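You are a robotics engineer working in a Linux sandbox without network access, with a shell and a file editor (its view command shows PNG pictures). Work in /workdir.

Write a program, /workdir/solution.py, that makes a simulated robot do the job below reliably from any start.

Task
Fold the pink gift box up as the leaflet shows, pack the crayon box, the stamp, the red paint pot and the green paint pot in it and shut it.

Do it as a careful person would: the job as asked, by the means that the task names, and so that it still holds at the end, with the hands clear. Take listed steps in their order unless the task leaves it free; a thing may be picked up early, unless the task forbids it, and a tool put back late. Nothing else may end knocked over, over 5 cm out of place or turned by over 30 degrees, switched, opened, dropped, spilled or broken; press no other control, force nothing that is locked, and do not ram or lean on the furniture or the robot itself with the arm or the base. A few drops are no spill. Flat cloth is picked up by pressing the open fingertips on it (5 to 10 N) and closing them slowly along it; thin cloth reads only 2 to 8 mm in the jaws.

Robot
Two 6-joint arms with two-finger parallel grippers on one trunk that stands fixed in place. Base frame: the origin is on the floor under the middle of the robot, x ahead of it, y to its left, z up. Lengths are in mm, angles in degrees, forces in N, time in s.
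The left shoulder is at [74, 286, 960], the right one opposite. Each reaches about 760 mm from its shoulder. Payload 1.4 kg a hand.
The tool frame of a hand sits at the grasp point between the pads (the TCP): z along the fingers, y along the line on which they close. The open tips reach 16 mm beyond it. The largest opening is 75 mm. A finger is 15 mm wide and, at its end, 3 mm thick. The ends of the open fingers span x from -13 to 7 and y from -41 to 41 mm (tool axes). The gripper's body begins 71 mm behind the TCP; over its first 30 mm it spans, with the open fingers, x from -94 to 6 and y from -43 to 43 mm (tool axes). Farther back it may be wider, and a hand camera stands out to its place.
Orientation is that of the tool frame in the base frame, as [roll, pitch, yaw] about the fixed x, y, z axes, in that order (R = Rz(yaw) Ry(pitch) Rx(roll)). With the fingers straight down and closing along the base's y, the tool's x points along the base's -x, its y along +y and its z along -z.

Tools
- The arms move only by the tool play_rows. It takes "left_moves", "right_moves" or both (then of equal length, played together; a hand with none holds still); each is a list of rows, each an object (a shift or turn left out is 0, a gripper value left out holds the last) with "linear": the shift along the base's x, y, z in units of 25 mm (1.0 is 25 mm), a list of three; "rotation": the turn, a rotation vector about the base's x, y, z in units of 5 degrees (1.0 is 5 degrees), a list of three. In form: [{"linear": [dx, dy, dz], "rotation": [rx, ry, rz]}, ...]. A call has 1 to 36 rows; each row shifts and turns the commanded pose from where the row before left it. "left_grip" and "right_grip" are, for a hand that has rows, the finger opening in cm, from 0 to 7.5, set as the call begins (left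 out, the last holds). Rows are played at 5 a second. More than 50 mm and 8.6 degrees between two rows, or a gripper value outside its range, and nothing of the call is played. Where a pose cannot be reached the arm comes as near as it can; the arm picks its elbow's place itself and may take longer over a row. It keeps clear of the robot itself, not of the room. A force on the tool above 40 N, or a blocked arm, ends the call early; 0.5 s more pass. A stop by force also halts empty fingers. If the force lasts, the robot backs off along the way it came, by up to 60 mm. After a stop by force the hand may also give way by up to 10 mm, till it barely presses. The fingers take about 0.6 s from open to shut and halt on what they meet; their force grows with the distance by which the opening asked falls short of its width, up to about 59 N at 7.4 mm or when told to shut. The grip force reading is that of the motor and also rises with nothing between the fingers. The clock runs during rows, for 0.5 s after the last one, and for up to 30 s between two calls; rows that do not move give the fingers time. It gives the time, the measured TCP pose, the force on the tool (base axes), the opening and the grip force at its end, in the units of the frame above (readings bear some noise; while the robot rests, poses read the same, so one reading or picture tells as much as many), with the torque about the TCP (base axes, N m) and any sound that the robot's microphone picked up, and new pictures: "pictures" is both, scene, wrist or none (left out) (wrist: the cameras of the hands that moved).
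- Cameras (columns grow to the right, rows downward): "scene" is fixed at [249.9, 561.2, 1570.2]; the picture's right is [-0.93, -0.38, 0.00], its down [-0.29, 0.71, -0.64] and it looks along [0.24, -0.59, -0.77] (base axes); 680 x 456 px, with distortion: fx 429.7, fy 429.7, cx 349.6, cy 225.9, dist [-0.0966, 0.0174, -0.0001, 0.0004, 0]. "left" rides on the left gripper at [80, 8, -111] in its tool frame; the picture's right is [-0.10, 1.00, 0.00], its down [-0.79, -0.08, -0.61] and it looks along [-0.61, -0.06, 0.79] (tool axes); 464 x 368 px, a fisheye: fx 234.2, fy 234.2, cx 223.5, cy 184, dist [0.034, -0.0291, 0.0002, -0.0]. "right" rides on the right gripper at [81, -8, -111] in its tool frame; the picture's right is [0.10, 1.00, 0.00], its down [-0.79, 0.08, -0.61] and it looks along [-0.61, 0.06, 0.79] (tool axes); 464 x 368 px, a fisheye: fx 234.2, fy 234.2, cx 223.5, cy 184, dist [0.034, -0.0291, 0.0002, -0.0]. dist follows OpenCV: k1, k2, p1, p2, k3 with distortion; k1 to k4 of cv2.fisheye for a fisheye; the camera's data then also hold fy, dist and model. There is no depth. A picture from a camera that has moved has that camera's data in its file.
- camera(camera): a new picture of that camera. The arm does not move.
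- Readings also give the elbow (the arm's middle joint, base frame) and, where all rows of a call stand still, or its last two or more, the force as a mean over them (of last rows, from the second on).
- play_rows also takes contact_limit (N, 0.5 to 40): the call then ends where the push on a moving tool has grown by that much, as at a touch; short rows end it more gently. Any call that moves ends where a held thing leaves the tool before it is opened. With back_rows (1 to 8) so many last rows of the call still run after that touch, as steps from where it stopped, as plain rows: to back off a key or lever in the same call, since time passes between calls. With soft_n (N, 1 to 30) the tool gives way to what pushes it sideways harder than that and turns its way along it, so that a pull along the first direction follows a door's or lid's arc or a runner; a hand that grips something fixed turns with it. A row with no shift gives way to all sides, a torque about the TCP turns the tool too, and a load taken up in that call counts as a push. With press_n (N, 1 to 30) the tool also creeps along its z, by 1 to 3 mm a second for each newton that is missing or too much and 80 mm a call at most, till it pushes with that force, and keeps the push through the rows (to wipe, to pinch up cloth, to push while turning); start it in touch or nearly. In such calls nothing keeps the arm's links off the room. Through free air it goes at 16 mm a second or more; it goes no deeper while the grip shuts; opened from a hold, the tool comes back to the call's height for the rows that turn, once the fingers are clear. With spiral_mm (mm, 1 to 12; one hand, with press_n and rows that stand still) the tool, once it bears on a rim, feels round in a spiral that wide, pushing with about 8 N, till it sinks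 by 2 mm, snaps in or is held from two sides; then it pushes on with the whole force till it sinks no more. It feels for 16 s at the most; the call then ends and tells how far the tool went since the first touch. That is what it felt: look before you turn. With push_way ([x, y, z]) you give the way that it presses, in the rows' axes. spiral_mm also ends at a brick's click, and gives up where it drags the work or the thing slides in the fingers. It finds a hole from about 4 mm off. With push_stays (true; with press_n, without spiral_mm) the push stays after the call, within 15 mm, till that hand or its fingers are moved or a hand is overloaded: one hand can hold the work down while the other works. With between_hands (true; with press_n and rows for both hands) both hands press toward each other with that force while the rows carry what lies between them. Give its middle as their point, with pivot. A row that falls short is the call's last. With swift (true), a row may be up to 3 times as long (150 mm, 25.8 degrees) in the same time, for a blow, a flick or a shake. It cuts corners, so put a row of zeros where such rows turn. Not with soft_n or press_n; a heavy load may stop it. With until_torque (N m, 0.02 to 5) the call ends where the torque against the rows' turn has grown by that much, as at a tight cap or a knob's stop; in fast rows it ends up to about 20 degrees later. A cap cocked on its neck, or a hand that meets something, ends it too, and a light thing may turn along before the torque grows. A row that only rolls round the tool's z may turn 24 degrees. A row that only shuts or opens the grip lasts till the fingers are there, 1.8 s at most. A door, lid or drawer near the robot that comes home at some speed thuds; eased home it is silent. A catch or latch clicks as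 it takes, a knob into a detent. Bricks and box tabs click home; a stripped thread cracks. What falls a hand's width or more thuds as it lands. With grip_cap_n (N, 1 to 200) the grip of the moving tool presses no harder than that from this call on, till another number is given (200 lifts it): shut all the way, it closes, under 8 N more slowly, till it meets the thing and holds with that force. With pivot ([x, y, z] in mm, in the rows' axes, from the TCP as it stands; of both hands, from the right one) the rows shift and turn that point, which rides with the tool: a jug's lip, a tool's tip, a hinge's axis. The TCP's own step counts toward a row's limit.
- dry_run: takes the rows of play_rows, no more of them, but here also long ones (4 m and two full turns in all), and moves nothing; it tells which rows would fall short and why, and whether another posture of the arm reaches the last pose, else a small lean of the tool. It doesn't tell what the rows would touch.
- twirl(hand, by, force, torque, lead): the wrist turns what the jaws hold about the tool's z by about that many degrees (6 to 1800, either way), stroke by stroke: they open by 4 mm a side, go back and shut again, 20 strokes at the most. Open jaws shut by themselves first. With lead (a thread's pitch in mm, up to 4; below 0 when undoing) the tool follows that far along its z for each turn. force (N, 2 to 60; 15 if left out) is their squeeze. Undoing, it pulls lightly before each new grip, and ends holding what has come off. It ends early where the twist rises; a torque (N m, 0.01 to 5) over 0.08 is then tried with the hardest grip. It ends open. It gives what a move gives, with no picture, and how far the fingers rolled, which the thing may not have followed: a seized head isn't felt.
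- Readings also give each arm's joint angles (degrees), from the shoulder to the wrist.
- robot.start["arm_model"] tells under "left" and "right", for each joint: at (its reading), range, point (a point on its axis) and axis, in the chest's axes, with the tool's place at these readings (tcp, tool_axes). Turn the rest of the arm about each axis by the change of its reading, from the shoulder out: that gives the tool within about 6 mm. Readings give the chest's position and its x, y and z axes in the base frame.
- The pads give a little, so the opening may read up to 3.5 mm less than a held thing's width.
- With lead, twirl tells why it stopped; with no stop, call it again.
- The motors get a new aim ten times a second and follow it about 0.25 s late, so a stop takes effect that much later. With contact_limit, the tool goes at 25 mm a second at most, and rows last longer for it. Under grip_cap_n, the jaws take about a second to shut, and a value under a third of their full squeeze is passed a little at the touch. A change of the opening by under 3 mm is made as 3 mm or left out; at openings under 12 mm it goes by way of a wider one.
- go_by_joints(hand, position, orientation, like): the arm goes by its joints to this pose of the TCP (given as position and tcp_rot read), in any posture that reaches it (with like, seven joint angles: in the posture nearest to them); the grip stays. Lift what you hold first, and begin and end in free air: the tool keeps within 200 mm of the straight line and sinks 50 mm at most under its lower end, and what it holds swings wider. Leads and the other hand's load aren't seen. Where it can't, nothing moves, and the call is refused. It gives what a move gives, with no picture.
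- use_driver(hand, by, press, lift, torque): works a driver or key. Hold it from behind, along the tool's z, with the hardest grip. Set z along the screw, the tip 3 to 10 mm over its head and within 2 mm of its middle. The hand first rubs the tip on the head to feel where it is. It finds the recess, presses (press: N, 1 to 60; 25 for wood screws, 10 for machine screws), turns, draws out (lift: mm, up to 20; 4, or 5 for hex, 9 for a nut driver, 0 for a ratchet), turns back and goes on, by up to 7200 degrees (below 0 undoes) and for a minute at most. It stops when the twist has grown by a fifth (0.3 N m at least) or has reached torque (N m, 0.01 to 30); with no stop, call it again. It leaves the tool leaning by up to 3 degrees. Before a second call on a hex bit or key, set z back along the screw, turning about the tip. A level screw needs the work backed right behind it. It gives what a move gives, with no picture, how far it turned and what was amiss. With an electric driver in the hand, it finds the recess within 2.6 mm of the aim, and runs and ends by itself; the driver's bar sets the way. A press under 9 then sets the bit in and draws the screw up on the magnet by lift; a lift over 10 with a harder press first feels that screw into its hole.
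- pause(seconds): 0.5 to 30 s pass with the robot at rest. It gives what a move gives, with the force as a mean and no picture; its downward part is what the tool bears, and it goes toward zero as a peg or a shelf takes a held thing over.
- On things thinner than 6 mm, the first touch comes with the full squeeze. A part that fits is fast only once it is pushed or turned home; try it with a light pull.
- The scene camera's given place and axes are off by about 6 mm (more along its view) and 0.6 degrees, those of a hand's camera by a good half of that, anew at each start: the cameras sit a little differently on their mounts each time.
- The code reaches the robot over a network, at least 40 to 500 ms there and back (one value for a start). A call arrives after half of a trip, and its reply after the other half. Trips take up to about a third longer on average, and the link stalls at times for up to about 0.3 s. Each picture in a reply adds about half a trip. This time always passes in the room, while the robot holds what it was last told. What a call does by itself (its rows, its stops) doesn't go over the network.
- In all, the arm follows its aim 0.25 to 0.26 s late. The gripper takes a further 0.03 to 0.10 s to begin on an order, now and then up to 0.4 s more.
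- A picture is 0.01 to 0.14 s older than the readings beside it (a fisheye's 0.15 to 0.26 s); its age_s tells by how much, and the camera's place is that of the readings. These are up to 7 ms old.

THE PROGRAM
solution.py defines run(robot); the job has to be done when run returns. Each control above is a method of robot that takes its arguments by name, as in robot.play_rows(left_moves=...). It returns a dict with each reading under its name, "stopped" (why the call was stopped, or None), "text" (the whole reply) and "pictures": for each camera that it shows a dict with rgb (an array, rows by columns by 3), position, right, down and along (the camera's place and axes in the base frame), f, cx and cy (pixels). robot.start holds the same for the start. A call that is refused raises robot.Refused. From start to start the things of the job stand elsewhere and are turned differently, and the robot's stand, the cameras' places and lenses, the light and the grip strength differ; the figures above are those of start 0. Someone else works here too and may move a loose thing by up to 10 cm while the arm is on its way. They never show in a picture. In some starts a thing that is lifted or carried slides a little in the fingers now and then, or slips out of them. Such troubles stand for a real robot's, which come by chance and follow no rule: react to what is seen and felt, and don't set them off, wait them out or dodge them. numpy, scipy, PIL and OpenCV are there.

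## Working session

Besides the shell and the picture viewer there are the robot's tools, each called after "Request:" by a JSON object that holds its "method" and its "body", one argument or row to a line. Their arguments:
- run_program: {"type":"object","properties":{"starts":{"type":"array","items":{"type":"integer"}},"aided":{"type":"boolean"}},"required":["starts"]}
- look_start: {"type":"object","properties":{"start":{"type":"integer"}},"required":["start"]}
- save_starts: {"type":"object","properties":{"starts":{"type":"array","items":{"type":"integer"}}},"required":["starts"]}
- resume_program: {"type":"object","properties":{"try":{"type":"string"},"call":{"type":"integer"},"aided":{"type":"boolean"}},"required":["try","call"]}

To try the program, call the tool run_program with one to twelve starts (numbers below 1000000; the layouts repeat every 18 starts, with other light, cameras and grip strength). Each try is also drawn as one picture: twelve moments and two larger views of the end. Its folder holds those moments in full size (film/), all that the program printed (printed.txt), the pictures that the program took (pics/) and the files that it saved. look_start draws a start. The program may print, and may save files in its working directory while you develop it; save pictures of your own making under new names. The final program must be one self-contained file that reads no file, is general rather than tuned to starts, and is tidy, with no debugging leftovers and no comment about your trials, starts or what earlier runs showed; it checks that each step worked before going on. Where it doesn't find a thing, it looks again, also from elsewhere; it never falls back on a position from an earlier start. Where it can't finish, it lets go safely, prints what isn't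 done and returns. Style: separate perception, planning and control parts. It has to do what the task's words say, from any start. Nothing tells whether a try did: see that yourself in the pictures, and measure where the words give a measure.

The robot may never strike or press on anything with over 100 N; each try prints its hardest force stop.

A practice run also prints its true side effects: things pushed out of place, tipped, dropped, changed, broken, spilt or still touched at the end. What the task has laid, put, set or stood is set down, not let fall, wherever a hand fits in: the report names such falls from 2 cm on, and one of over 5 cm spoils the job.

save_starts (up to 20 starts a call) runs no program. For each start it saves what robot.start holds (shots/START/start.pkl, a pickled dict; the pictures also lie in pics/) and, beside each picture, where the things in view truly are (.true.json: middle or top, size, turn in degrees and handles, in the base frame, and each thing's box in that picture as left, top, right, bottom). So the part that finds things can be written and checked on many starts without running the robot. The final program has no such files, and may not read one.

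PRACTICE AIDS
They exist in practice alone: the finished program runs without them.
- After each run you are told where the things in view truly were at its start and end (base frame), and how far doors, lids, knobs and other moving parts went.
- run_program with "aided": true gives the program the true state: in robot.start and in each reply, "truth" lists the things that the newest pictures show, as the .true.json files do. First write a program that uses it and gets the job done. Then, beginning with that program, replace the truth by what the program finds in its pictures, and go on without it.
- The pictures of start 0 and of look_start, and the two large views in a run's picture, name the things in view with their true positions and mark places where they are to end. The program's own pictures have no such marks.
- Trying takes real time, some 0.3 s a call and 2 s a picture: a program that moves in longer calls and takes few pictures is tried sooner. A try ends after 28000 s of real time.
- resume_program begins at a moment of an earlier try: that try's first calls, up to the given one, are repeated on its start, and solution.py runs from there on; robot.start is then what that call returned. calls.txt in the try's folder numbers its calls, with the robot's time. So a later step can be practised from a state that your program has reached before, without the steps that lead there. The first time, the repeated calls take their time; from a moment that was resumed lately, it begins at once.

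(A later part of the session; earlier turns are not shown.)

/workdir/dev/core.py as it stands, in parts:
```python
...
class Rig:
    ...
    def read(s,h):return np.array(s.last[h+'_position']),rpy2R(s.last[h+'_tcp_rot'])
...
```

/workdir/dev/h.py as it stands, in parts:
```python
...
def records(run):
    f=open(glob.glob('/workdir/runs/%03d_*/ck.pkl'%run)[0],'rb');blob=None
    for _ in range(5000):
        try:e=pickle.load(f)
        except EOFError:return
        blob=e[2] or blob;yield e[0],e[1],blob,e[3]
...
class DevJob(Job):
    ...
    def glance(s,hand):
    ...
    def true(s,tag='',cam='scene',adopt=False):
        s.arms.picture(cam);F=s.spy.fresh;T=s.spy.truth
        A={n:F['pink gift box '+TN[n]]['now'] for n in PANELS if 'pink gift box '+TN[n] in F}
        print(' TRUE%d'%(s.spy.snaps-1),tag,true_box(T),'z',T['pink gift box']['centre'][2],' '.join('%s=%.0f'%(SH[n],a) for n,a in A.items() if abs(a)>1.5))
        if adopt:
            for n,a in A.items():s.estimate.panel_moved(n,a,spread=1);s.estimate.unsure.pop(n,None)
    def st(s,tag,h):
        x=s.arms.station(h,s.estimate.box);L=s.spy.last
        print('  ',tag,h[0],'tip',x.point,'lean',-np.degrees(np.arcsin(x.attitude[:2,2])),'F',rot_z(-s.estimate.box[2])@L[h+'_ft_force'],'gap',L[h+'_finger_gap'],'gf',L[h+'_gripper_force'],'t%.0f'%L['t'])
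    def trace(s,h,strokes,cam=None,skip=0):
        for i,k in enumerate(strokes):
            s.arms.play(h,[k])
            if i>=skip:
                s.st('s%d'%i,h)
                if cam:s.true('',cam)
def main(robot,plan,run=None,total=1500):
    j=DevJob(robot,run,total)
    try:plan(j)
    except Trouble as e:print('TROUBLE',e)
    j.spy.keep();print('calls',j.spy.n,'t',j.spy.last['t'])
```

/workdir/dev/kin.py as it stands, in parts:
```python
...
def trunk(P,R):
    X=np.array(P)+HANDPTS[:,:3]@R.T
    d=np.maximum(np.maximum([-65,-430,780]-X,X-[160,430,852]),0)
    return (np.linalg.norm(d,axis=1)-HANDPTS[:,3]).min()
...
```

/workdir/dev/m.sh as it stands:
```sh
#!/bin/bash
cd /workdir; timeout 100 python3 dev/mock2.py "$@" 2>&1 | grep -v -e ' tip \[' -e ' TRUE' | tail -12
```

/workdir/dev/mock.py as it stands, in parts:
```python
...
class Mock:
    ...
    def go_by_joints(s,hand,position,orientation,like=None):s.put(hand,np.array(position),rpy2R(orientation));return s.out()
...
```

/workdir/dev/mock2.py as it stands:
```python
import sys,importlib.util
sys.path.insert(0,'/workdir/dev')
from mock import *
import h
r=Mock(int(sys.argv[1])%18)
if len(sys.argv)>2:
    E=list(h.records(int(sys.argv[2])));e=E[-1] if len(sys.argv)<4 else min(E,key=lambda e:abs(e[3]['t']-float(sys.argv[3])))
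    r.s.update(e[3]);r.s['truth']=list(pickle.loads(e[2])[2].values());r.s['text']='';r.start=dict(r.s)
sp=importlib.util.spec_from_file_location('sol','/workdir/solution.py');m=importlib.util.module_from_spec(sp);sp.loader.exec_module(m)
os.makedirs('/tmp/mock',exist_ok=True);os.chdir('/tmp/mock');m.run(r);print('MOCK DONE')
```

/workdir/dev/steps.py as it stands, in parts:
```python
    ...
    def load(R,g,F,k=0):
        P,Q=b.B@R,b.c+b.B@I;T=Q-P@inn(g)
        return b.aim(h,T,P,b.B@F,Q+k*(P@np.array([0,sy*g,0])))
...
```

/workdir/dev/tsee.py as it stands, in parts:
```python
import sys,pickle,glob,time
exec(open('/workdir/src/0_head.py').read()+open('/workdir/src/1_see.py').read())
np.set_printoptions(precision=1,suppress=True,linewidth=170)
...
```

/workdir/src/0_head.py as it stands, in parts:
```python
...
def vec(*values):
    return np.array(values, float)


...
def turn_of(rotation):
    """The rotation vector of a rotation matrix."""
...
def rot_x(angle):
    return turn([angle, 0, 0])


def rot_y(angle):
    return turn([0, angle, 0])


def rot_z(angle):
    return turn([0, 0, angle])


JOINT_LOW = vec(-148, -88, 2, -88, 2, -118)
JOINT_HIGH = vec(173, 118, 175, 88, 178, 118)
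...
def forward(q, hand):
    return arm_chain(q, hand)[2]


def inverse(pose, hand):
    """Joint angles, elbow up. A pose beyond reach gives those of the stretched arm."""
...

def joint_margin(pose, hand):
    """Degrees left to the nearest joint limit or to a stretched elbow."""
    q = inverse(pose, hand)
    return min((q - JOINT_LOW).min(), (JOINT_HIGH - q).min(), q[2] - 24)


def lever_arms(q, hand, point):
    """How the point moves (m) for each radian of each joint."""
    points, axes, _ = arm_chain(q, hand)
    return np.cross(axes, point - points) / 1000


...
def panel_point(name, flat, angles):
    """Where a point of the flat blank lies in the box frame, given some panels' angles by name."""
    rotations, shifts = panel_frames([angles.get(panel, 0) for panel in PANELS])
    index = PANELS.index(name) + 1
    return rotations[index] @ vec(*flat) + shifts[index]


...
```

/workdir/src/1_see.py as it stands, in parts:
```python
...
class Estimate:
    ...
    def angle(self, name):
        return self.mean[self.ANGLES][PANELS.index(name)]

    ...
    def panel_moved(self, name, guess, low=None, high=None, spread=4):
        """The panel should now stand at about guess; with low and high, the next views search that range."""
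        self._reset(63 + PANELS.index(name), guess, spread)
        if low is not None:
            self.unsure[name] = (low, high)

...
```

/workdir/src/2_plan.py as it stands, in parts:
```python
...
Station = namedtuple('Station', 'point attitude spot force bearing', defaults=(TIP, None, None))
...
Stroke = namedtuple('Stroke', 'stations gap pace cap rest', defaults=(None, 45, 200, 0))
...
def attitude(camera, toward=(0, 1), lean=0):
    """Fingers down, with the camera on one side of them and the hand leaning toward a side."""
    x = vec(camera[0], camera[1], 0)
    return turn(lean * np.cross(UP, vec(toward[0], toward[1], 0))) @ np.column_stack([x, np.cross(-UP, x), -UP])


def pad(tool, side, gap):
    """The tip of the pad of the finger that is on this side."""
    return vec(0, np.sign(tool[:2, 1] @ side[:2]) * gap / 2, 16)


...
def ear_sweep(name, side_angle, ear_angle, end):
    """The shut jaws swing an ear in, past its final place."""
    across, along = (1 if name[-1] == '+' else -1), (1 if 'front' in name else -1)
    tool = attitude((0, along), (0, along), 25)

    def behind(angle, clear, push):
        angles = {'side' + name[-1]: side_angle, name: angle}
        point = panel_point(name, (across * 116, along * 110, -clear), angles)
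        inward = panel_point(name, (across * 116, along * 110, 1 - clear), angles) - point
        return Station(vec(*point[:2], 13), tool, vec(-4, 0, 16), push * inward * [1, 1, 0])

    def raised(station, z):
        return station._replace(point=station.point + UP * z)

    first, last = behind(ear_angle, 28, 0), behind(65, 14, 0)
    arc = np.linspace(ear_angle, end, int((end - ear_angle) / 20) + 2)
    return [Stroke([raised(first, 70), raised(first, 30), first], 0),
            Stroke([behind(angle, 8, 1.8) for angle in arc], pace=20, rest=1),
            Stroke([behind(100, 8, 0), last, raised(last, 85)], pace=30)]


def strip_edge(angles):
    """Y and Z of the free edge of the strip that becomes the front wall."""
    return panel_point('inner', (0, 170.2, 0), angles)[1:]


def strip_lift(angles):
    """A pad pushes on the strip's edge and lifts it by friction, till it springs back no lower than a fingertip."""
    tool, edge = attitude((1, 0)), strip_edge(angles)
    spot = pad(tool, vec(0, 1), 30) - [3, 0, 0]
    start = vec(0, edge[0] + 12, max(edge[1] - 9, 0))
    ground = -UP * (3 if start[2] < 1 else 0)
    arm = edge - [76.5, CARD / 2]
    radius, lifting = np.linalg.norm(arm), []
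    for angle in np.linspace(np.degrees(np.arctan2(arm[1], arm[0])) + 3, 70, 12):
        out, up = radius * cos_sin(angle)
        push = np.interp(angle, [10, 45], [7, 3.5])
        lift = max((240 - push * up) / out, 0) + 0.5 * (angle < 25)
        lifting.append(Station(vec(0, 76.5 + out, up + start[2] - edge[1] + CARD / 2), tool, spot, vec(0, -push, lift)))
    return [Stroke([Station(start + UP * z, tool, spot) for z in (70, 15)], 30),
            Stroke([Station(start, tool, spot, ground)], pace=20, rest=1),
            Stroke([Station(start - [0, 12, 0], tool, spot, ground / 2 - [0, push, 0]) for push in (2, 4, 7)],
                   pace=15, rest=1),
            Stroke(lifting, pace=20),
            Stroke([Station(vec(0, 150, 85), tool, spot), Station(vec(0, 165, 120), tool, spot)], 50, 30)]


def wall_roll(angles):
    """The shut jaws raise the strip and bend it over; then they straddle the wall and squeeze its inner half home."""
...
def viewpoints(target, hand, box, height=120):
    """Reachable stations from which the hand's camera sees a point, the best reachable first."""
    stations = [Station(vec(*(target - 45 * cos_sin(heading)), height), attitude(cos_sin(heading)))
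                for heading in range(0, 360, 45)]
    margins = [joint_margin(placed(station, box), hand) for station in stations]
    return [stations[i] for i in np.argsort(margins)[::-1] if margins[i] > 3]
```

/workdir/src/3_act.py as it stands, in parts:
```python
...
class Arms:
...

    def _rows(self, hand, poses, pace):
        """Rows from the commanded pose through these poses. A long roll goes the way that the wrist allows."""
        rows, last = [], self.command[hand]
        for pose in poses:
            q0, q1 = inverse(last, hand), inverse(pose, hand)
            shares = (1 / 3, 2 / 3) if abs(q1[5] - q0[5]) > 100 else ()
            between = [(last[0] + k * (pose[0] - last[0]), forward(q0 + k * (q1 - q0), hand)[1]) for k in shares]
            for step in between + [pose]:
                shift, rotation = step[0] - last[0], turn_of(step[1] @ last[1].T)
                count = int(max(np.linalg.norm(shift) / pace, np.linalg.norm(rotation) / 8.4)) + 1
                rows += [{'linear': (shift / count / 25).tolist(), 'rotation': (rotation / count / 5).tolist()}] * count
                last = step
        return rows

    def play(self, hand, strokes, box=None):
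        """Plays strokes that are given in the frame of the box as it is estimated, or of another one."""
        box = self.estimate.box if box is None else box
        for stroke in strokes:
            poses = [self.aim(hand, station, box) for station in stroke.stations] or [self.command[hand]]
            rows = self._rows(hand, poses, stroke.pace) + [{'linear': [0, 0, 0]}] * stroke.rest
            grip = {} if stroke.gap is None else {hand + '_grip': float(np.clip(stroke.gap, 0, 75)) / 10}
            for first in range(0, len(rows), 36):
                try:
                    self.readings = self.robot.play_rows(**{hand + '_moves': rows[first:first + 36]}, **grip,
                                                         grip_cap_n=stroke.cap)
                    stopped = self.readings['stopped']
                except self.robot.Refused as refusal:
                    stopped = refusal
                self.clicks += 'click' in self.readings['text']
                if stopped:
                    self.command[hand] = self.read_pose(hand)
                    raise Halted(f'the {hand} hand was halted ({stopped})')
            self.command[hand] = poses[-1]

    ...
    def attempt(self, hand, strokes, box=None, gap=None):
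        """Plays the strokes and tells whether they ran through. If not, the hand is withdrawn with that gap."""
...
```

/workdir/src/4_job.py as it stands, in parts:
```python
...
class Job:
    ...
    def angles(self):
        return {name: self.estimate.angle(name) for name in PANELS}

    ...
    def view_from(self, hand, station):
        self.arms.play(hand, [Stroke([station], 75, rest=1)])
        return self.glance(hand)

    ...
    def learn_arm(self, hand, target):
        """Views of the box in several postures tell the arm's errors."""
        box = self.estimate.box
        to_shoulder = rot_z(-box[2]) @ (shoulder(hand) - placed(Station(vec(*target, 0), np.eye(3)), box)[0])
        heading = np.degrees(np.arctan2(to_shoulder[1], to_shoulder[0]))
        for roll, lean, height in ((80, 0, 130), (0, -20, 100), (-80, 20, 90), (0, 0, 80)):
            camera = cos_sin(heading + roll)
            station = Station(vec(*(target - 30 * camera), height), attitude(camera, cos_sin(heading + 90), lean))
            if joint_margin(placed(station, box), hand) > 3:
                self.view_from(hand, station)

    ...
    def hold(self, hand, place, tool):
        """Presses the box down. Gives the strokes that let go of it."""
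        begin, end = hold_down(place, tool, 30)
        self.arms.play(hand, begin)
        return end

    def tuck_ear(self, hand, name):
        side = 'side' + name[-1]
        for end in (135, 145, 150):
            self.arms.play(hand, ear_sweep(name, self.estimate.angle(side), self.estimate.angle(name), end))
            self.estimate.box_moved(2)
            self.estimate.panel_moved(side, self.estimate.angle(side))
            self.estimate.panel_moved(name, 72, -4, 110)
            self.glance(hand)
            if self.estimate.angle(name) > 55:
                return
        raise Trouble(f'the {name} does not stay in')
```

Request:
{"method": "resume_program", "body": {
  "try": "041_start11",
  "call": 94,
  "aided": true
}}

```text
start 11: the program ran to its end; ended at 365 s after 120 calls; force stops 0; side effects: none; picture: runs/042_start11/film.png
truly, at the start (base frame, mm): pink gift box middle [401.0, 124.0, 741.0], turned -179.0 degrees; crayon box middle [475.0, -313.0, 757.0], turned -88.0 degrees; pink gift box inside top [402.0, 122.0, 743.0], turned -179.0 degrees; stamp middle [310.0, -309.0, 758.0], turned -97.0 degrees; red paint pot middle [394.0, -273.0, 763.0], turned -111.0 degrees; green paint pot middle [392.0, -349.0, 763.0], turned -71.0 degrees; pink gift box right back ear middle [295.0, 23.0, 741.0], turned to 0.0 degrees (shut 90.0, open 0.0); pink gift box right side middle [292.0, 122.0, 741.0], turned to 0.0 degrees (shut 90.0, open 0.0); goods board middle [390.0, -311.0, 744.0], turned -91.0 degrees; pink gift box right lid wing middle [307.0, -74.0, 741.0], turned to 0.0 degrees (shut 90.0, open 0.0); pink gift box back wall middle [404.0, 25.0, 741.0], turned to -0.0 degrees (shut 90.0, open 0.0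); pink gift box lid flap middle [408.0, -158.0, 741.0], turned to 0.0 degrees (shut 90.0, open 0.0); pink gift box lid middle [406.0, -69.0, 741.0], turned to 0.0 degrees (shut 90.0, open 0.0); pink gift box right front ear middle [290.0, 223.0, 741.0], turned to -0.0 degrees (shut 90.0, open 0.0); pink gift box front wall middle [399.0, 223.0, 741.0], turned to -0.0 degrees (shut 90.0, open 0.0); pink gift box wall top middle [398.0, 249.0, 741.0], turned to -0.0 degrees (shut 90.0, open 0.0)
truly, at the end (base frame, mm): pink gift box middle [364.0, 126.0, 742.0], turned 0.0 degrees; crayon box middle [475.0, -313.0, 757.0], turned -88.0 degrees; pink gift box inside top [364.0, 127.0, 743.0], turned 0.0 degrees; stamp middle [310.0, -309.0, 758.0], turned -97.0 degrees; green paint pot middle [392.0, -349.0, 763.0], turned -71.0 degrees; pink gift box front wall middle [363.0, 26.0, 742.0], turned to 0.0 degrees (shut 90.0, open 0.0); pink gift box wall top middle [363.0, 1.0, 742.0], turned to 0.0 degrees (shut 90.0, open 0.0); pink gift box left front ear middle [272.0, 24.0, 764.0], turned to 0.7 degrees (shut 90.0, open 0.0); pink gift box right front ear middle [454.0, 23.0, 764.0], turned to 1.1 degrees (shut 90.0, open 0.0); pink gift box inner wall middle [363.0, -25.0, 742.0], turned to 0.0 degrees (shut 90.0, open 0.0); pink gift box left side middle [272.0, 126.0, 764.0], turned to 77.7 degrees (shut 90.0, open 0.0); pink gift box right side middle [455.0, 125.0, 764.0], turned to 76.7 degrees (shut 90.0, open 0.0); pink gift box lid flap middle [365.0, 389.0, 760.0], turned to 93.1 degrees (shut 90.0, open 0.0); pink gift box lid middle [365.0, 319.0, 741.0], turned to 0.0 degrees (shut 90.0, open 0.0); pink gift box left lid wing middle [282.0, 322.0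, 759.0], turned to 89.6 degrees (shut 90.0, open 0.0); pink gift box right lid wing middle [447.0, 321.0, 759.0], turned to 88.2 degrees (shut 90.0, open 0.0)
truly, parts that move: pink gift box right back ear turns from 90 (shut) to 0 (open) degrees: 0 at the start, -11.9 to 1.2 on the way, 1.2 at the end; pink gift box right side turns from 90 (shut) to 0 (open) degrees: 0 at the start, 0 to 140.8 on the way, 76.7 at the end; pink gift box right lid wing turns from 90 (shut) to 0 (open) degrees: 0 at the start, 0 to 170.3 on the way, 88.2 at the end; pink gift box back wall turns from 90 (shut) to 0 (open) degrees: -0 at the start, -0.1 to 0.1 on the way, -0 at the end; pink gift box lid flap turns from 90 (shut) to 0 (open) degrees: 0 at the start, 0 to 172 on the way, 93.1 at the end; pink gift box lid turns from 90 (shut) to 0 (open) degrees: 0 at the start, 0 to 0.1 on the way, 0 at the end; pink gift box right front ear turns from 90 (shut) to 0 (open) degrees: -0 at the start, -11.9 to 1.3 on the way, 1.1 at the end; pink gift box front wall turns from 90 (shut) to 0 (open) degrees: -0 at the start, -0.1 to 0.1 on the way, 0 at the end
restored 0.6
 see0 t173 l ok 74/78 [-8.7 -1.4  0. ] s+ 1/0 
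 see1 t184 l ok 72/75 [-9.8 -1.5  0.1] s+ 14/15 
 see2 t196 l ok 74/77 [-9.1 -1.2  0. ] s+ 25/26 
 see3 t207 l ok 75/79 [-9.3 -1.  -0.1] s+ 37/37 
 see4 t224 l ok 75/78 [-8.2 -1.1 -0.3] s+ 71/72 
 see5 t242 l ok 78/82 [-7.6 -1.3 -0.4] s+ 78/78 
 see6 t258 l ok 63/67 [-7.3 -1.2  0.3] w+ 23/23 
 see7 t270 l ok 63/67 [-8.7 -3.   0.3] w+ 44/44 
 see8 t289 l ok 69/72 [-7.1 -3.   0.8] w+ 91/90 
 see9 t303 l ok 105/115 [-8.9 -0.9  0. ] flap 22/23 
 see10 t314 l ok 105/117 [-8.7 -0.6 -0.1] flap 48/46 
 see11 t333 l ok 130/147 [-7.9 -4.2  0. ] flap 92/93 
 see12 t346 l ok 111/118 [-10.5  -0.7  -0.4] 
 see13 t354 r ok 164/169 [-5.1  1.3 -0.1] 
 see14 t358 r ok 205/210 [-4.   0.9 -0.1] 
   >> 116 right hand out of reach, approached as far as the arm can: row 4 (row 4: joint 4 at its end (1 is at the shoulder); short by 3.0 mm and 8.0 degrees)
 see15 t360 r ok 212/217 [-3.4  1.4 -0.1] 
 see16 t364 r ok 145/162 [-1.9  1.3  0.4] 
 TRUE17  [ 364.  126. -180.] z 742.0 flap=93 s-=77 s+=78 w-=88 w+=90
{'left': [array([ 2.8, -0.2, -5. ]), array([ 2.8, -0.2, -4.8]), array([ 2.9, -0.2, -4.7]), array([ 2.8, -0.2, -4.6]), array([ 2.9, -0.2, -4.8]), array([ 2.8, -0.2, -4.7]), array([ 2.9, -0.2, -4.8]), array([ 2.8, -0.2, -4.6]), array([ 2.7, -0.2, -4.3]), array([ 2.7, -0.2, -4.6]), array([ 2.8, -0.2, -4.7]), array([ 2.7, -0.2, -4.4]), array([ 2.9, -0.1, -4.6]), array([ 2.9, -0.2, -4.7]), array([ 2.8, -0.2, -4.7]), array([ 2.8, -0.1, -4.8]), array([ 2.5, -0.2, -4. ]), array([ 2.7, -0.1, -4.4]), array([ 2.7, -0.1, -4.7]), array([ 2.7, -0.2, -4.7]), array([ 2.7, -0.2, -4.7]), array([ 2.9, -0.2, -4.7]), array([ 2.8, -0.2, -4.6]), array([ 2.7, -0.2, -4.5])], 'right': [array([-3.2,  0.7, -3. ]), array([-3.3,  0.7, -3. ]), array([-3.1,  0.7, -2.8]), array([-3.1,  0.7, -2.7])]}
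calls 120 t 363.9
```

```bash
cd /workdir; python3 - <<'E'
p='src/3_act.py';s=open(p).read()
s=s.replace("shares = (1 / 3, 2 / 3) if abs(q1[5] - q0[5]) > 100 else ()","shares = (0.25, 0.5, 0.75) if abs(q1[5] - q0[5]) > 50 else ()")
open(p,'w').write(s)
E
tail -2 runs/042_start11/calls.txt
cat > solution.py <<'E'
import sys
sys.path.insert(0,'/workdir/dev')
from h import *
def plan(j):
    j.glance('right')
    j.hold('left',(0,-30),attitude((1,0),(0,-1),25));j.st('hold','left')
    for e in('front ear+','front ear-'):j.tuck_ear('right',e);j.true('','right')
    S=strip_lift(j.angles());j.trace('right',S[:3]);j.true('','right');j.trace('right',S[3:],'right')
    for n,a in(('front',30),('top',15),('inner',5)):j.estimate.panel_moved(n,a,-2,60)
    j.glance('right');j.true('','right',True)
    j.trace('right',wall_roll(j.angles()),'right',1)
def run(robot):main(robot,plan,42)
E
dev/m.sh 11 42
```

```text
213 364.3 s camera
214 364.9 s camera
restored 0.0
   mock: unreachable 2 right [239.  25. 800.] [ 62.  24. 158. -55.  77. -78.]
   mock: unreachable 3 right [254.  27. 771.] [ 60.  36. 155. -65.  76. -80.]
calls 40 t 403.6999999999998
MOCK DONE
```

```bash
cd /workdir; cat > /tmp/a.py <<'E'
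import sys;sys.path.insert(0,'dev')
from h import *
E=list(records(42))
for e in E[-12:]:
    L=e[3];print(L['t'],np.array(L['right_position']),L['right_tcp_rot'],L['right_joint angles'],inverse(e[1]['command']['right'],'right'))
    if 'reach' in L['text']:print([l for l in L['text'].split('\n') if 'reach' in l or 'command' in l])
E
timeout 100 python3 /tmp/a.py; grep -n "def margin" -A6 dev/kin.py; grep -n "LO=" dev/kin.py
```

```text
345.9 [ 290.5 -266.  1011.1] [179.6, -0.2, -180.0] [6.8, 1.4, 0.0, 96.2, 82.6, 89.6, 6.8] [ 6.8  1.4 96.2 82.5 89.6  6.8]
345.9 [ 290.5 -266.  1011.1] [179.6, -0.2, -180.0] [6.8, 1.4, 0.0, 96.2, 82.6, 89.6, 6.8] [ 6.8  1.4 96.2 82.5 89.6  6.8]
349.7 [ 290.5 -265.9 1011.1] [179.6, -0.2, -180.0] [6.8, 1.4, 0.0, 96.2, 82.6, 89.6, 6.8] [ 6.8  1.4 96.2 82.5 89.6  6.8]
354.0 [324.4  38.  888.7] [-179.9, 0.0, -52.1] [57.5, 40.4, 0.0, 70.7, 68.8, 90.0, -70.3] [ 57.6  40.8  70.6  68.6  90.  -70.5]
354.0 [324.4  38.  888.7] [-179.9, 0.0, -52.1] [57.5, 40.4, 0.0, 70.7, 68.8, 90.0, -70.3] [ 57.6  40.8  70.6  68.6  90.  -70.5]
357.8 [367.8  31.8 862. ] [-160.1, -2.1, -130.7] [53.8, 63.5, 0.0, 37.3, 82.9, 109.7, 4.8] [ 53.6  63.6  37.8  82.4 110.    5.1]
357.8 [367.8  31.8 862. ] [-160.1, -2.1, -130.7] [53.8, 63.5, 0.0, 37.3, 82.9, 109.7, 4.8] [ 53.6  63.6  37.8  82.4 110.    5.1]
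360.2 [370.2  18.1 854.6] [-167.2, -2.8, -150.4] [48.1, 66.6, 0.0, 31.9, 88.3, 101.2, 18.9] [29.7 53.  63.7 71.5 70.6 59.9]
['right hand out of reach, approached as far as the arm can: row 4 (row 4: joint 4 at its end (1 is at the shoulder); short by 3.0 mm and 8.0 degrees)']
360.2 [370.2  18.1 854.6] [-167.2, -2.8, -150.4] [48.1, 66.6, 0.0, 31.9, 88.3, 101.2, 18.9] [29.7 53.  63.7 71.5 70.6 59.9]
['right hand out of reach, approached as far as the arm can: row 4 (row 4: joint 4 at its end (1 is at the shoulder); short by 3.0 mm and 8.0 degrees)']
363.9 [366.   56.6 843.7] [-150.3, 4.5, -70.5] [58.8, 33.8, 0.0, 99.0, 21.0, 105.2, -53.0] [46.2 64.  39.  79.1 89.8 -2.5]
363.9 [366.   56.6 843.7] [-150.3, 4.5, -70.5] [58.8, 33.8, 0.0, 99.0, 21.0, 105.2, -53.0] [46.2 64.  39.  79.1 89.8 -2.5]
363.9 [366.   56.6 843.7] [-150.3, 4.5, -70.5] [58.8, 33.8, 0.0, 99.0, 21.0, 105.2, -53.0] [46.2 64.  39.  79.1 89.8 -2.5]
35:def margin(P,R,side):
36-    q=ik(P,R,side)
37-    if q is None: return -99
38-    return min((q-LO).min(),(HI-q).min(),q[2]-25,trunk(P,R))
39-HANDPTS=np.array([[80,0,-111,22],[-75,25,-86,22],[-75,-25,-86,22],[-10,40,-75,22],[-10,-40,-75,22],[-44,0,-130,35],[-44,0,-170,45],[0,0,0,12]])
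40-def trunk(P,R):
41-    X=np.array(P)+HANDPTS[:,:3]@R.T
11:LO=np.array([-148,-88,2,-88,2,-118.]);HI=np.array([173,118,175,88,178,118.])
```

```bash
cd /workdir; cat > /tmp/a.py <<'E'
import sys;sys.path.insert(0,'dev')
from h import *
E=list(records(42))
def rd(L):r=L['right_tcp_rot'];return vec(*L['right_position']),rot_z(r[2])@rot_y(r[1])@rot_x(r[0])
a,b=E[-4],E[-1];c0,c1=a[1]['command']['right'],b[1]['command']['right'];r0,r1=rd(a[3]),rd(b[3])
print(r1[0]-r0[0]-(c1[0]-c0[0]),turn_of(r1[1]@(c1[1]@c0[1].T@r0[1]).T))
E
timeout 100 python3 /tmp/a.py; sed -n 36,46p dev/kin.py
```

```text
[ 1.3 -1.  -1.8] [-0.1  0.6 -0.6]
    q=ik(P,R,side)
    if q is None: return -99
    return min((q-LO).min(),(HI-q).min(),q[2]-25,trunk(P,R))
HANDPTS=np.array([[80,0,-111,22],[-75,25,-86,22],[-75,-25,-86,22],[-10,40,-75,22],[-10,-40,-75,22],[-44,0,-130,35],[-44,0,-170,45],[0,0,0,12]])
def trunk(P,R):
    X=np.array(P)+HANDPTS[:,:3]@R.T
    d=np.maximum(np.maximum([-65,-430,780]-X,X-[160,430,852]),0)
    return (np.linalg.norm(d,axis=1)-HANDPTS[:,3]).min()
def frame(z,y):
    z=unit(z);y=unit(np.array(y)-z*(z@y));return np.column_stack([np.cross(y,z),y,z])
DOWN=frame([0,0,-1],[0,1,0])
```

```bash
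cd /workdir; python3 - <<'E'
p='src/3_act.py';s=open(p).read()
a=s.index("    def _rows(");b=s.index("                shift, rotation = step[0]")
s=s[:a]+'''    def _rows(self, hand, poses, pace):
        """Rows from the commanded pose through these poses. Wide turns follow the joints, without sinking."""
        rows, last = [], self.command[hand]
        for pose in poses:
            between = []
            if np.linalg.norm(turn_of(pose[1] @ last[1].T)) > 25:
                floor = min(last[0][2], pose[0][2])
                joints = np.linspace(inverse(last, hand), inverse(pose, hand), 5)[1:-1]
                between = [(np.maximum(p, [-np.inf, -np.inf, floor]), r) for p, r in (forward(q, hand) for q in joints)]
            for step in between + [pose]:
'''+s[b:]
s=s.replace("""                    stopped = self.readings['stopped']
""","""                    stopped = self.readings['stopped'] or 'out of reach' in self.readings['text'] and 'out of reach'
""")
open(p,'w').write(s)
p='src/0_head.py';s=open(p).read()
a=s.index("def joint_margin(");b=s.index("def lever_arms(")
s=s[:a]+'''# Balls (x, y, z, radius) that enclose the hand, and the corners of the trunk's platform.
HAND_BALLS = np.array([[80, 0, -111, 22], [-75, 25, -86, 22], [-75, -25, -86, 22], [-10, 40, -75, 22],
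                       [-10, -40, -75, 22], [-44, 0, -130, 35], [-44, 0, -170, 45], [0, 0, 0, 12]])
PLATFORM = vec(-65, -430, 780), vec(160, 430, 852)


def joint_margin(pose, hand):
    """Degrees left to the nearest joint limit or a stretched elbow, or mm left to the trunk."""
    q, balls = inverse(pose, hand), pose[0] + HAND_BALLS[:, :3] @ pose[1].T
    clearance = np.linalg.norm(balls - np.clip(balls, *PLATFORM), axis=1) - HAND_BALLS[:, 3]
    return min((q - JOINT_LOW).min(), (JOINT_HIGH - q).min(), q[2] - 24, clearance.min())


'''+s[b:]
open(p,'w').write(s)
p='src/4_job.py';s=open(p).read()
s=s.replace("""        self.arms.play(hand, [Stroke([station], 75, rest=1)])
""","""        self.arms.attempt(hand, [Stroke([station], 75, rest=1)])
""")
open(p,'w').write(s)
p='dev/h.py';s=open(p).read()
s=s.replace("    def st(s,tag,h):","""    def sync(s,h):
        L=s.spy.last;s.arms.readings=s.spy.go_by_joints(hand=h,position=list(L[h+'_position']),orientation=list(L[h+'_tcp_rot']),like=list(L[h+'_joint angles']))
        r=L[h+'_tcp_rot'];s.arms.command[h]=(vec(*L[h+'_position']),rot_z(r[2])@rot_y(r[1])@rot_x(r[0]))
    def st(s,tag,h):""")
open(p,'w').write(s)
E
sed -i "s/    j.glance('right')$/    j.sync('right');j.learn_arm('right',vec(10,110))/" solution.py; dev/m.sh 11 42
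```

```text
restored 0.0
   mock: unreachable 2 right [375.  32. 860.] [ 53.  69.  28.  88. 110.   6.]
   mock: unreachable 3 right [375.  28. 856.] [ 51.  68.  28.  88. 106.  11.]
calls 45 t 416.0999999999999
MOCK DONE
```

```bash
cd /workdir; sed -i "s/if joint_margin(placed(station, box), hand) > 3:/if joint_margin(placed(station, box), hand) > 9:/" src/4_job.py; sed -i "s/if margins\[i\] > 3\]/if margins[i] > 9]/" src/2_plan.py; sed -i "s/vec(10,110)/vec(10,150)/" solution.py; dev/m.sh 11 42
```

```text
restored 0.0
calls 45 t 416.0999999999999
MOCK DONE
```

Request:
{"method": "resume_program", "body": {
  "try": "042_start11",
  "call": 214,
  "aided": true
}}

```text
start 11: the program ran to its end; ended at 437 s after 40 calls; force stops 1, the hardest at 40 N; side effects: none; picture: runs/043_start11/film.png
truly, at the start (base frame, mm): pink gift box middle [401.0, 124.0, 741.0], turned -179.0 degrees; crayon box middle [475.0, -313.0, 757.0], turned -88.0 degrees; pink gift box inside top [402.0, 122.0, 743.0], turned -179.0 degrees; stamp middle [310.0, -309.0, 758.0], turned -97.0 degrees; red paint pot middle [394.0, -273.0, 763.0], turned -111.0 degrees; green paint pot middle [392.0, -349.0, 763.0], turned -71.0 degrees; pink gift box right back ear middle [295.0, 23.0, 741.0], turned to 0.0 degrees (shut 90.0, open 0.0); pink gift box right side middle [292.0, 122.0, 741.0], turned to 0.0 degrees (shut 90.0, open 0.0); goods board middle [390.0, -311.0, 744.0], turned -91.0 degrees; pink gift box right lid wing middle [307.0, -74.0, 741.0], turned to 0.0 degrees (shut 90.0, open 0.0); pink gift box back wall middle [404.0, 25.0, 741.0], turned to -0.0 degrees (shut 90.0, open 0.0); pink gift box lid flap middle [408.0, -158.0,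 741.0], turned to 0.0 degrees (shut 90.0, open 0.0); pink gift box lid middle [406.0, -69.0, 741.0], turned to 0.0 degrees (shut 90.0, open 0.0); pink gift box right front ear middle [290.0, 223.0, 741.0], turned to -0.0 degrees (shut 90.0, open 0.0); pink gift box front wall middle [399.0, 223.0, 741.0], turned to -0.0 degrees (shut 90.0, open 0.0); pink gift box wall top middle [398.0, 249.0, 741.0], turned to -0.0 degrees (shut 90.0, open 0.0)
truly, at the end (base frame, mm): pink gift box middle [364.0, 126.0, 742.0], turned 0.0 degrees; crayon box middle [475.0, -313.0, 757.0], turned -88.0 degrees; pink gift box inside top [364.0, 127.0, 743.0], turned 0.0 degrees; stamp middle [310.0, -309.0, 758.0], turned -97.0 degrees; red paint pot middle [394.0, -273.0, 763.0], turned -111.0 degrees; green paint pot middle [392.0, -349.0, 763.0], turned -71.0 degrees; pink gift box inner wall middle [363.0, -25.0, 742.0], turned to 0.1 degrees (shut 90.0, open 0.0); pink gift box back wall middle [364.0, 225.0, 742.0], turned to -0.0 degrees (shut 90.0, open 0.0); pink gift box wall top middle [363.0, 1.0, 742.0], turned to -0.1 degrees (shut 90.0, open 0.0); pink gift box left side middle [270.0, 126.0, 763.0], turned to 72.4 degrees (shut 90.0, open 0.0); pink gift box right side middle [457.0, 125.0, 763.0], turned to 73.0 degrees (shut 90.0, open 0.0); pink gift box front wall middle [363.0, 26.0, 742.0], turned to 0.0 degrees (shut 90.0, open 0.0); pink gift box left back ear middle [271.0, 225.0, 763.0], turned to 0.7 degrees (shut 90.0, open 0.0); pink gift box right back ear middle [457.0, 224.0, 763.0], turned to 1.2 degrees (shut 90.0, open 0.0); pink gift box left front ear middle [297.0, 48.0, 771.0], turned to 80.4 degrees (shut 90.0, open 0.0); pink gift box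 right front ear middle [430.0, 45.0, 771.0], turned to 75.5 degrees (shut 90.0, open 0.0)
truly, parts that move: pink gift box right back ear turns from 90 (shut) to 0 (open) degrees: 0 at the start, 0 to 1.2 on the way, 1.2 at the end; pink gift box right side turns from 90 (shut) to 0 (open) degrees: 0 at the start, 0 to 77.2 on the way, 73 at the end; pink gift box right lid wing turns from 90 (shut) to 0 (open) degrees: 0 at the start, 0 to 88.3 on the way, 88.2 at the end; pink gift box back wall turns from 90 (shut) to 0 (open) degrees: -0 at the start, -0.1 to 0.1 on the way, -0 at the end; pink gift box lid flap turns from 90 (shut) to 0 (open) degrees: 0 at the start, 0 to 172 on the way, 93.1 at the end; pink gift box lid turns from 90 (shut) to 0 (open) degrees: 0 at the start, 0 to 0.1 on the way, -0 at the end; pink gift box right front ear turns from 90 (shut) to 0 (open) degrees: -0 at the start, -0 to 144.8 on the way, 75.5 at the end; pink gift box front wall turns from 90 (shut) to 0 (open) degrees: -0 at the start, -0.1 to 0.1 on the way, 0 at the end
restored 0.3
 see0 t369 r ok 178/185 [-1.7  1.3  0.5] 
 see1 t373 r ok 213/219 [-1.7  1.4  0.5] 
 see2 t377 r ok 118/121 [-1.4  1.8  0.6] 
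 see3 t381 r ok 179/200 [-1.8  1.6  0.5] 
   hold l tip [  3.2 -33.2  -3.4] lean [ -0.5 -23.5] F [ 0.   0.5 27.7] gap 0.0 gf 40.8 t387
 see4 t394 r ok 97/109 [-0.1  1.2  0.3] fe+ 8/8 
 see5 t402 r ok 109/116 [-0.7  2.2  0.3] fe+ 14/15 
 see6 t409 r ok 116/118 [-0.9  2.   0.2] fe+ 81/80 
 TRUE7  [ 364.  126. -180.] z 741.0 s-=77 s+=72 fe+=80 w+=90
 see8 t418 r ok 170/176 [-0.2  1.2 -0. ] fe- 77/76 
 TRUE9  [ 364.  126. -180.] z 741.0 s-=73 s+=72 fe-=76 fe+=80 w+=90
   s0 r tip [  4.2 166.4  18. ] lean [-0.1  0.2] F [-0.3  0.1  1.2] gap 30.0 gf 0.0 t423
   s1 r tip [  3.3 166.5   1.1] lean [0.  0.4] F [0.6 1.  2.6] gap 29.8 gf 0.0 t424
   s2 r tip [  2.2 149.    1.6] lean [0.2 1.7] F [2.4 8.2 1.8] gap 30.6 gf 2.8 t426
 TRUE10  [ 364.  126. -180.] z 741.0 s-=73 s+=72 fe-=76 fe+=80
   s0 r tip [-0.  70.3 95.4] lean [1.1 5.2] F [ 4.2  4.3 -0.4] gap 30.0 gf 0.0 t430
 TRUE11  [ 364.  126. -180.] z 741.0 s-=73 s+=72 fe-=76 fe+=80
   s1 r tip [  4.5 149.5 115.8] lean [-0.4  0.1] F [ 0.5  0.8 -2.8] gap 50.0 gf 0.0 t433
 TRUE12  [ 364.  126. -180.] z 741.0 s-=73 s+=72 fe-=76 fe+=80
 see13 t433 r ok 108/116 [-0.1  1.4  0. ] front -1/0 top 2/-0 inner 2/0 
 TRUE14  [ 364.  126. -180.] z 741.0 s-=73 s+=72 fe-=76 fe+=80
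   >> 40 stopped in row 6 (right hand): the force on the tool passed its limit at 40 N (the readings are from after the stop); the commanded pose is now the measured one
TROUBLE the right hand was halted (stopped in row 6 (right hand): the force on the tool passed its limit at 40 N (the readings are from after the stop); the commanded pose is now the measured one)
calls 40 t 436.9
```

```bash
cd /workdir; python3 - <<'E'
p='src/2_plan.py';s=open(p).read()
s=s.replace("""    tool, edge = attitude((1, 0)), strip_edge(angles)
    spot = pad(tool, vec(0, 1), 30) - [3, 0, 0]""","""    tool, edge = attitude((1, 0), (0, 1), 10), strip_edge(angles)
    spot = pad(tool, vec(0, 1), 40) - [3, 0, 0]""")
s=s.replace("for z in (70, 15)], 30),","for z in (70, 15)], 40),")
open(p,'w').write(s)
p='dev/h.py';s=open(p).read()
s=s.replace("def main(robot","""def split(strokes,n=1):
    out=[]
    for k in strokes:
        S=k.stations
        out+=[k._replace(stations=S[i:i+n]) for i in range(0,len(S),n)] or [k]
    return out
def main(robot""")
open(p,'w').write(s)
E
cat > dev/sheet.py <<'E'
import sys,pickle,glob,cv2,numpy as np
run=int(sys.argv[1]);ims=[]
for i in sys.argv[2:]:
    d=pickle.load(open(glob.glob('/workdir/runs/%03d_*/snap%03d.pkl'%(run,int(i)))[0],'rb'));im=cv2.imdecode(d['pic']['rgb'],1)[...,::-1].copy()
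    if d['cam']=='scene':im=cv2.resize(im[140:416,200:548],(464,368),interpolation=cv2.INTER_CUBIC)
    cv2.putText(im,i,(4,18),0,.6,(0,255,255),2);ims.append(im)
c=3 if len(ims)!=4 else 2;ims+=[ims[0]*0]*(-len(ims)%c)
cv2.imwrite('/tmp/m.png',np.vstack([np.hstack(ims[i:i+c]) for i in range(0,len(ims),c)]))
E
cat > solution.py <<'E'
import sys
sys.path.insert(0,'/workdir/dev')
from h import *
def plan(j):
    j.sync('right');j.learn_arm('right',vec(10,150))
    j.hold('left',(0,-30),attitude((1,0),(0,-1),25))
    S=ear_sweep('front ear+',j.estimate.angle('side+'),0,135)
    j.arms.play('right',S[:1]);j.st('down','right');print(S[0].stations[-1].point)
    print(np.array([x.point[:2] for x in S[1].stations]).T)
    j.trace('right',split(S[1:2]),'right');j.arms.play('right',S[2:]);j.true('','right',True)
    if j.estimate.angle('front ear+')<55:j.tuck_ear('right','front ear+')
    j.tuck_ear('right','front ear-')
    S=strip_lift(j.angles());j.trace('right',S[:3]);j.trace('right',split(S[3:],4),'right')
    for n,a in(('front',30),('top',15),('inner',5)):j.estimate.panel_moved(n,a,-2,60)
    j.glance('right');j.true('','right',True)
    if strip_edge(j.angles())[1]>25:j.trace('right',wall_roll(j.angles()),'right',1)
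def run(robot):main(robot,plan,42)
E
dev/m.sh 11 42
```

```text
restored 0.0
[119.8 110.   13. ]
[[100.2  87.9  76.   66.   59.   55.7  56.5  61.3]
 [110.  110.6 107.   99.6  89.3  77.1  64.6  53. ]]
calls 44 t 413.99999999999994
MOCK DONE
```

Request:
{"method": "resume_program", "body": {
  "try": "042_start11",
  "call": 214,
  "aided": true
}}

```text
start 11: the program ran to its end; ended at 440 s after 51 calls; force stops 0; side effects: gift box is still touched; picture: runs/044_start11/film.png
truly, at the start (base frame, mm): pink gift box middle [401.0, 124.0, 741.0], turned -179.0 degrees; crayon box middle [475.0, -313.0, 757.0], turned -88.0 degrees; pink gift box inside top [402.0, 122.0, 743.0], turned -179.0 degrees; stamp middle [310.0, -309.0, 758.0], turned -97.0 degrees; red paint pot middle [394.0, -273.0, 763.0], turned -111.0 degrees; green paint pot middle [392.0, -349.0, 763.0], turned -71.0 degrees; pink gift box right back ear middle [295.0, 23.0, 741.0], turned to 0.0 degrees (shut 90.0, open 0.0); pink gift box right side middle [292.0, 122.0, 741.0], turned to 0.0 degrees (shut 90.0, open 0.0); goods board middle [390.0, -311.0, 744.0], turned -91.0 degrees; pink gift box right lid wing middle [307.0, -74.0, 741.0], turned to 0.0 degrees (shut 90.0, open 0.0); pink gift box back wall middle [404.0, 25.0, 741.0], turned to -0.0 degrees (shut 90.0, open 0.0); pink gift box lid flap middle [408.0, -158.0, 741.0], turned to 0.0 degrees (shut 90.0, open 0.0); pink gift box lid middle [406.0, -69.0, 741.0], turned to 0.0 degrees (shut 90.0, open 0.0); pink gift box right front ear middle [290.0, 223.0, 741.0], turned to -0.0 degrees (shut 90.0, open 0.0); pink gift box front wall middle [399.0, 223.0, 741.0], turned to -0.0 degrees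 (shut 90.0, open 0.0); pink gift box wall top middle [398.0, 249.0, 741.0], turned to -0.0 degrees (shut 90.0, open 0.0)
truly, at the end (base frame, mm): pink gift box middle [364.0, 126.0, 741.0], turned 0.0 degrees; crayon box middle [475.0, -313.0, 757.0], turned -88.0 degrees; pink gift box inside top [364.0, 128.0, 743.0], turned 0.0 degrees; stamp middle [310.0, -309.0, 758.0], turned -97.0 degrees; red paint pot middle [394.0, -273.0, 763.0], turned -111.0 degrees; green paint pot middle [392.0, -349.0, 763.0], turned -71.0 degrees; pink gift box back wall middle [364.0, 226.0, 741.0], turned to 0.0 degrees (shut 90.0, open 0.0); pink gift box left side middle [271.0, 127.0, 763.0], turned to 74.6 degrees (shut 90.0, open 0.0); pink gift box right side middle [457.0, 126.0, 763.0], turned to 72.2 degrees (shut 90.0, open 0.0); pink gift box left back ear middle [272.0, 226.0, 763.0], turned to 0.7 degrees (shut 90.0, open 0.0); pink gift box right back ear middle [457.0, 224.0, 763.0], turned to 1.2 degrees (shut 90.0, open 0.0); pink gift box left front ear middle [298.0, 47.0, 771.0], turned to 76.4 degrees (shut 90.0, open 0.0); pink gift box inner wall middle [363.0, -24.0, 742.0], turned to 0.8 degrees (shut 90.0, open 0.0); pink gift box right front ear middle [430.0, 45.0, 771.0], turned to 75.0 degrees (shut 90.0, open 0.0); pink gift box front wall middle [363.0, 27.0, 741.0], turned to -0.0 degrees (shut 90.0, open 0.0); pink gift box wall top middle [363.0, 1.0, 742.0], turned to 0.6 degrees (shut 90.0, open 0.0)
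truly, parts that move: pink gift box right back ear turns from 90 (shut) to 0 (open) degrees: 0 at the start, 0 to 1.2 on the way, 1.2 at the end; pink gift box right side turns from 90 (shut) to 0 (open) degrees: 0 at the start, 0 to 76.7 on the way, 72.2 at the end; pink gift box right lid wing turns from 90 (shut) to 0 (open) degrees: 0 at the start, 0 to 88.2 on the way, 88.2 at the end; pink gift box back wall turns from 90 (shut) to 0 (open) degrees: -0 at the start, -0 to -0 on the way, 0 at the end; pink gift box lid flap turns from 90 (shut) to 0 (open) degrees: 0 at the start, 0 to 93.1 on the way, 93.1 at the end; pink gift box lid turns from 90 (shut) to 0 (open) degrees: 0 at the start, 0 to 0 on the way, -0 at the end; pink gift box right front ear turns from 90 (shut) to 0 (open) degrees: -0 at the start, -0 to 144 on the way, 75 at the end; pink gift box front wall turns from 90 (shut) to 0 (open) degrees: -0 at the start, -0 to -0 on the way, -0 at the end
 0.4 25. ] F [-0.2 -0.1  1.9] gap 0.0 gf 37.2 t390
[119.8 110.   13. ]
[[100.2  87.8  76.   66.   59.   55.7  56.5  61.3]
 [110.  110.6 107.   99.6  89.3  77.1  64.6  53. ]]
   s0 r tip [ 92.6 111.7  16.2] lean [ 2.  25.4] F [2.1 0.9 1.1] gap 0.0 gf 36.7 t391
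 TRUE4  [ 364.  126. -180.] z 741.0 s-=77 s+=83 fe+=8
   s1 r tip [ 81.7 110.6  15.8] lean [ 1.7 25.9] F [ 1.7 -0.   1. ] gap 0.0 gf 36.9 t393
 TRUE5  [ 364.  126. -180.] z 741.0 s-=77 s+=92 fe+=15
   s2 r tip [ 76.3 109.5  15.7] lean [ 0.5 25.2] F [2.7 2.8 2.2] gap 0.0 gf 36.6 t395
 TRUE6  [ 364.  126. -180.] z 741.0 s-=77 s+=95 fe+=23
   s3 r tip [ 76.9 109.4  16.1] lean [-1.8 23.8] F [3.3 3.6 4.4] gap 0.0 gf 37.3 t397
 TRUE7  [ 364.  126. -180.] z 741.0 s-=77 s+=95 fe+=23
   s4 r tip [ 78.9 109.1  16.5] lean [-3.6 22.1] F [5.7 7.8 6.8] gap 0.0 gf 37.1 t398
 TRUE8  [ 364.  126. -180.] z 741.0 s-=77 s+=95 fe+=24
   s5 r tip [ 80.8 108.6  17.1] lean [-5.  20.2] F [ 5.1 10.2  9.9] gap 0.0 gf 37.1 t400
 TRUE9  [ 364.  126. -180.] z 741.0 s-=77 s+=95 fe+=24
   s6 r tip [ 81.7 108.4  17.5] lean [-5. 18.] F [ 5.  11.6 11.4] gap 0.0 gf 36.8 t402
 TRUE10  [ 364.  126. -180.] z 741.0 s-=77 s+=95 fe+=24
   s7 r tip [89.3 97.7 13. ] lean [-5.5 17. ] F [ 3.4 10.1  9.8] gap 0.0 gf 36.3 t404
 TRUE11  [ 364.  126. -180.] z 741.0 s-=77 s+=95 fe+=24
 TRUE12  [ 364.  126. -180.] z 741.0 s-=77 s+=78 fe+=10
 see13 t414 r ok 114/116 [-1.   1.4  0.2] fe+ 78/76 
 see14 t422 r ok 166/177 [-0.9  1.1 -0.1] fe- 76/75 
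   s0 r tip [  3.6 160.6  21. ] lean [ 0.1 10.4] F [-0.   0.6  1.2] gap 40.0 gf 0.1 t426
   s1 r tip [  5.6 163.9   2.4] lean [-0.4  9.7] F [ 1.1 -0.9  3.9] gap 39.8 gf 0.1 t428
   s2 r tip [  3.5 144.6   4.7] lean [-0.  11.4] F [-2.   3.6 -2.6] gap 40.4 gf 3.1 t430
   s0 r tip [ -1.5 114.6  49.3] lean [ 1.5 16.1] F [-0.8 -1.  -0.3] gap 40.0 gf 0.1 t431
 TRUE15  [ 364.  126. -180.] z 741.0 s-=72 s+=75 fe-=75 fe+=76
   s1 r tip [  0.3 101.3  76.2] lean [ 0.5 14.8] F [ 2.4  1.6 -0.4] gap 40.0 gf 0.0 t434
 TRUE16  [ 364.  126. -180.] z 741.0 s-=72 s+=75 fe-=75 fe+=76
   s2 r tip [  0.3  66.8 102.1] lean [ 0.8 15. ] F [ 2.9  2.3 -0.9] gap 40.0 gf 0.0 t436
 TRUE17  [ 364.  126. -180.] z 741.0 s-=72 s+=75 fe-=75 fe+=76
   s3 r tip [  5.4 145.2 120.5] lean [-0.4  9.7] F [ 6.6  3.6 -1.3] gap 50.0 gf 0.1 t438
 TRUE18  [ 364.  126. -180.] z 741.0 s-=72 s+=75 fe-=75 fe+=76
 see19 t438 r ok 138/148 [-0.9  1.9 -0.2] front -1/-0 top 1/1 inner 3/1 
 TRUE20  [ 364.  126. -180.] z 741.0 s-=72 s+=75 fe-=75 fe+=76
calls 51 t 438.4
```

```bash
cd /workdir; python3 - <<'E'
p='src/2_plan.py';s=open(p).read()
s=s.replace("""        point = panel_point(name, (across * 116, along * 110, -clear), angles)
        inward = panel_point(name, (across * 116, along * 110, 1 - clear), angles) - point
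""","""        flat = vec(across * 116, along * np.interp(angle, [20, 90], [122, 112]), -clear)
        point = panel_point(name, flat, angles)
        inward = panel_point(name, flat + UP, angles) - point
""")
s=s.replace("Stroke([behind(angle, 8, 1.8) for angle in arc], pace=20, rest=1)","Stroke([behind(angle, 8, np.interp(angle, [60, 110], [3, 1.8])) for angle in arc], pace=15, rest=1)")
open(p,'w').write(s)
p='src/4_job.py';s=open(p).read()
s=s.replace("for end in (135, 145, 150):","for end in (125, 135, 145):")
open(p,'w').write(s)
E
cat > solution.py <<'E'
import sys
sys.path.insert(0,'/workdir/dev')
from h import *
def plan(j):
    j.sync('right');j.learn_arm('right',vec(10,150))
    j.hold('left',(0,-30),attitude((1,0),(0,-1),25))
    j.tuck_ear('right','front ear+')
    j.tuck_ear('right','front ear-');j.true('','right')
    tool=attitude((1,0),(0,1),10);spot=pad(tool,vec(0,1),40)-[3,0,0]
    for N in(7,10):
        j.arms.play('right',strip_lift(j.angles())[:2])
        j.arms.play('right',[Stroke([Station(vec(0,170,0),tool,spot,vec(0,-n,-2)) for n in(2,4,N)],pace=15,rest=1)]);j.st('push','right');j.true('','right')
        for z,V in((2,0),(7,1),(14,1),(24,0.5),(36,0)):
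            j.arms.play('right',[Stroke([Station(vec(0,76.5+np.sqrt(93.7**2-z*z),z),tool,spot,vec(0,-N,V))],pace=6)]);j.st('z%d'%z,'right');j.true('','right')
        j.arms.play('right',strip_lift(j.angles())[-1:]);j.true('','right',True)
def run(robot):main(robot,plan,42)
E
dev/m.sh 11 42
```

```text
restored 0.0
calls 46 t 414.89999999999986
MOCK DONE
```

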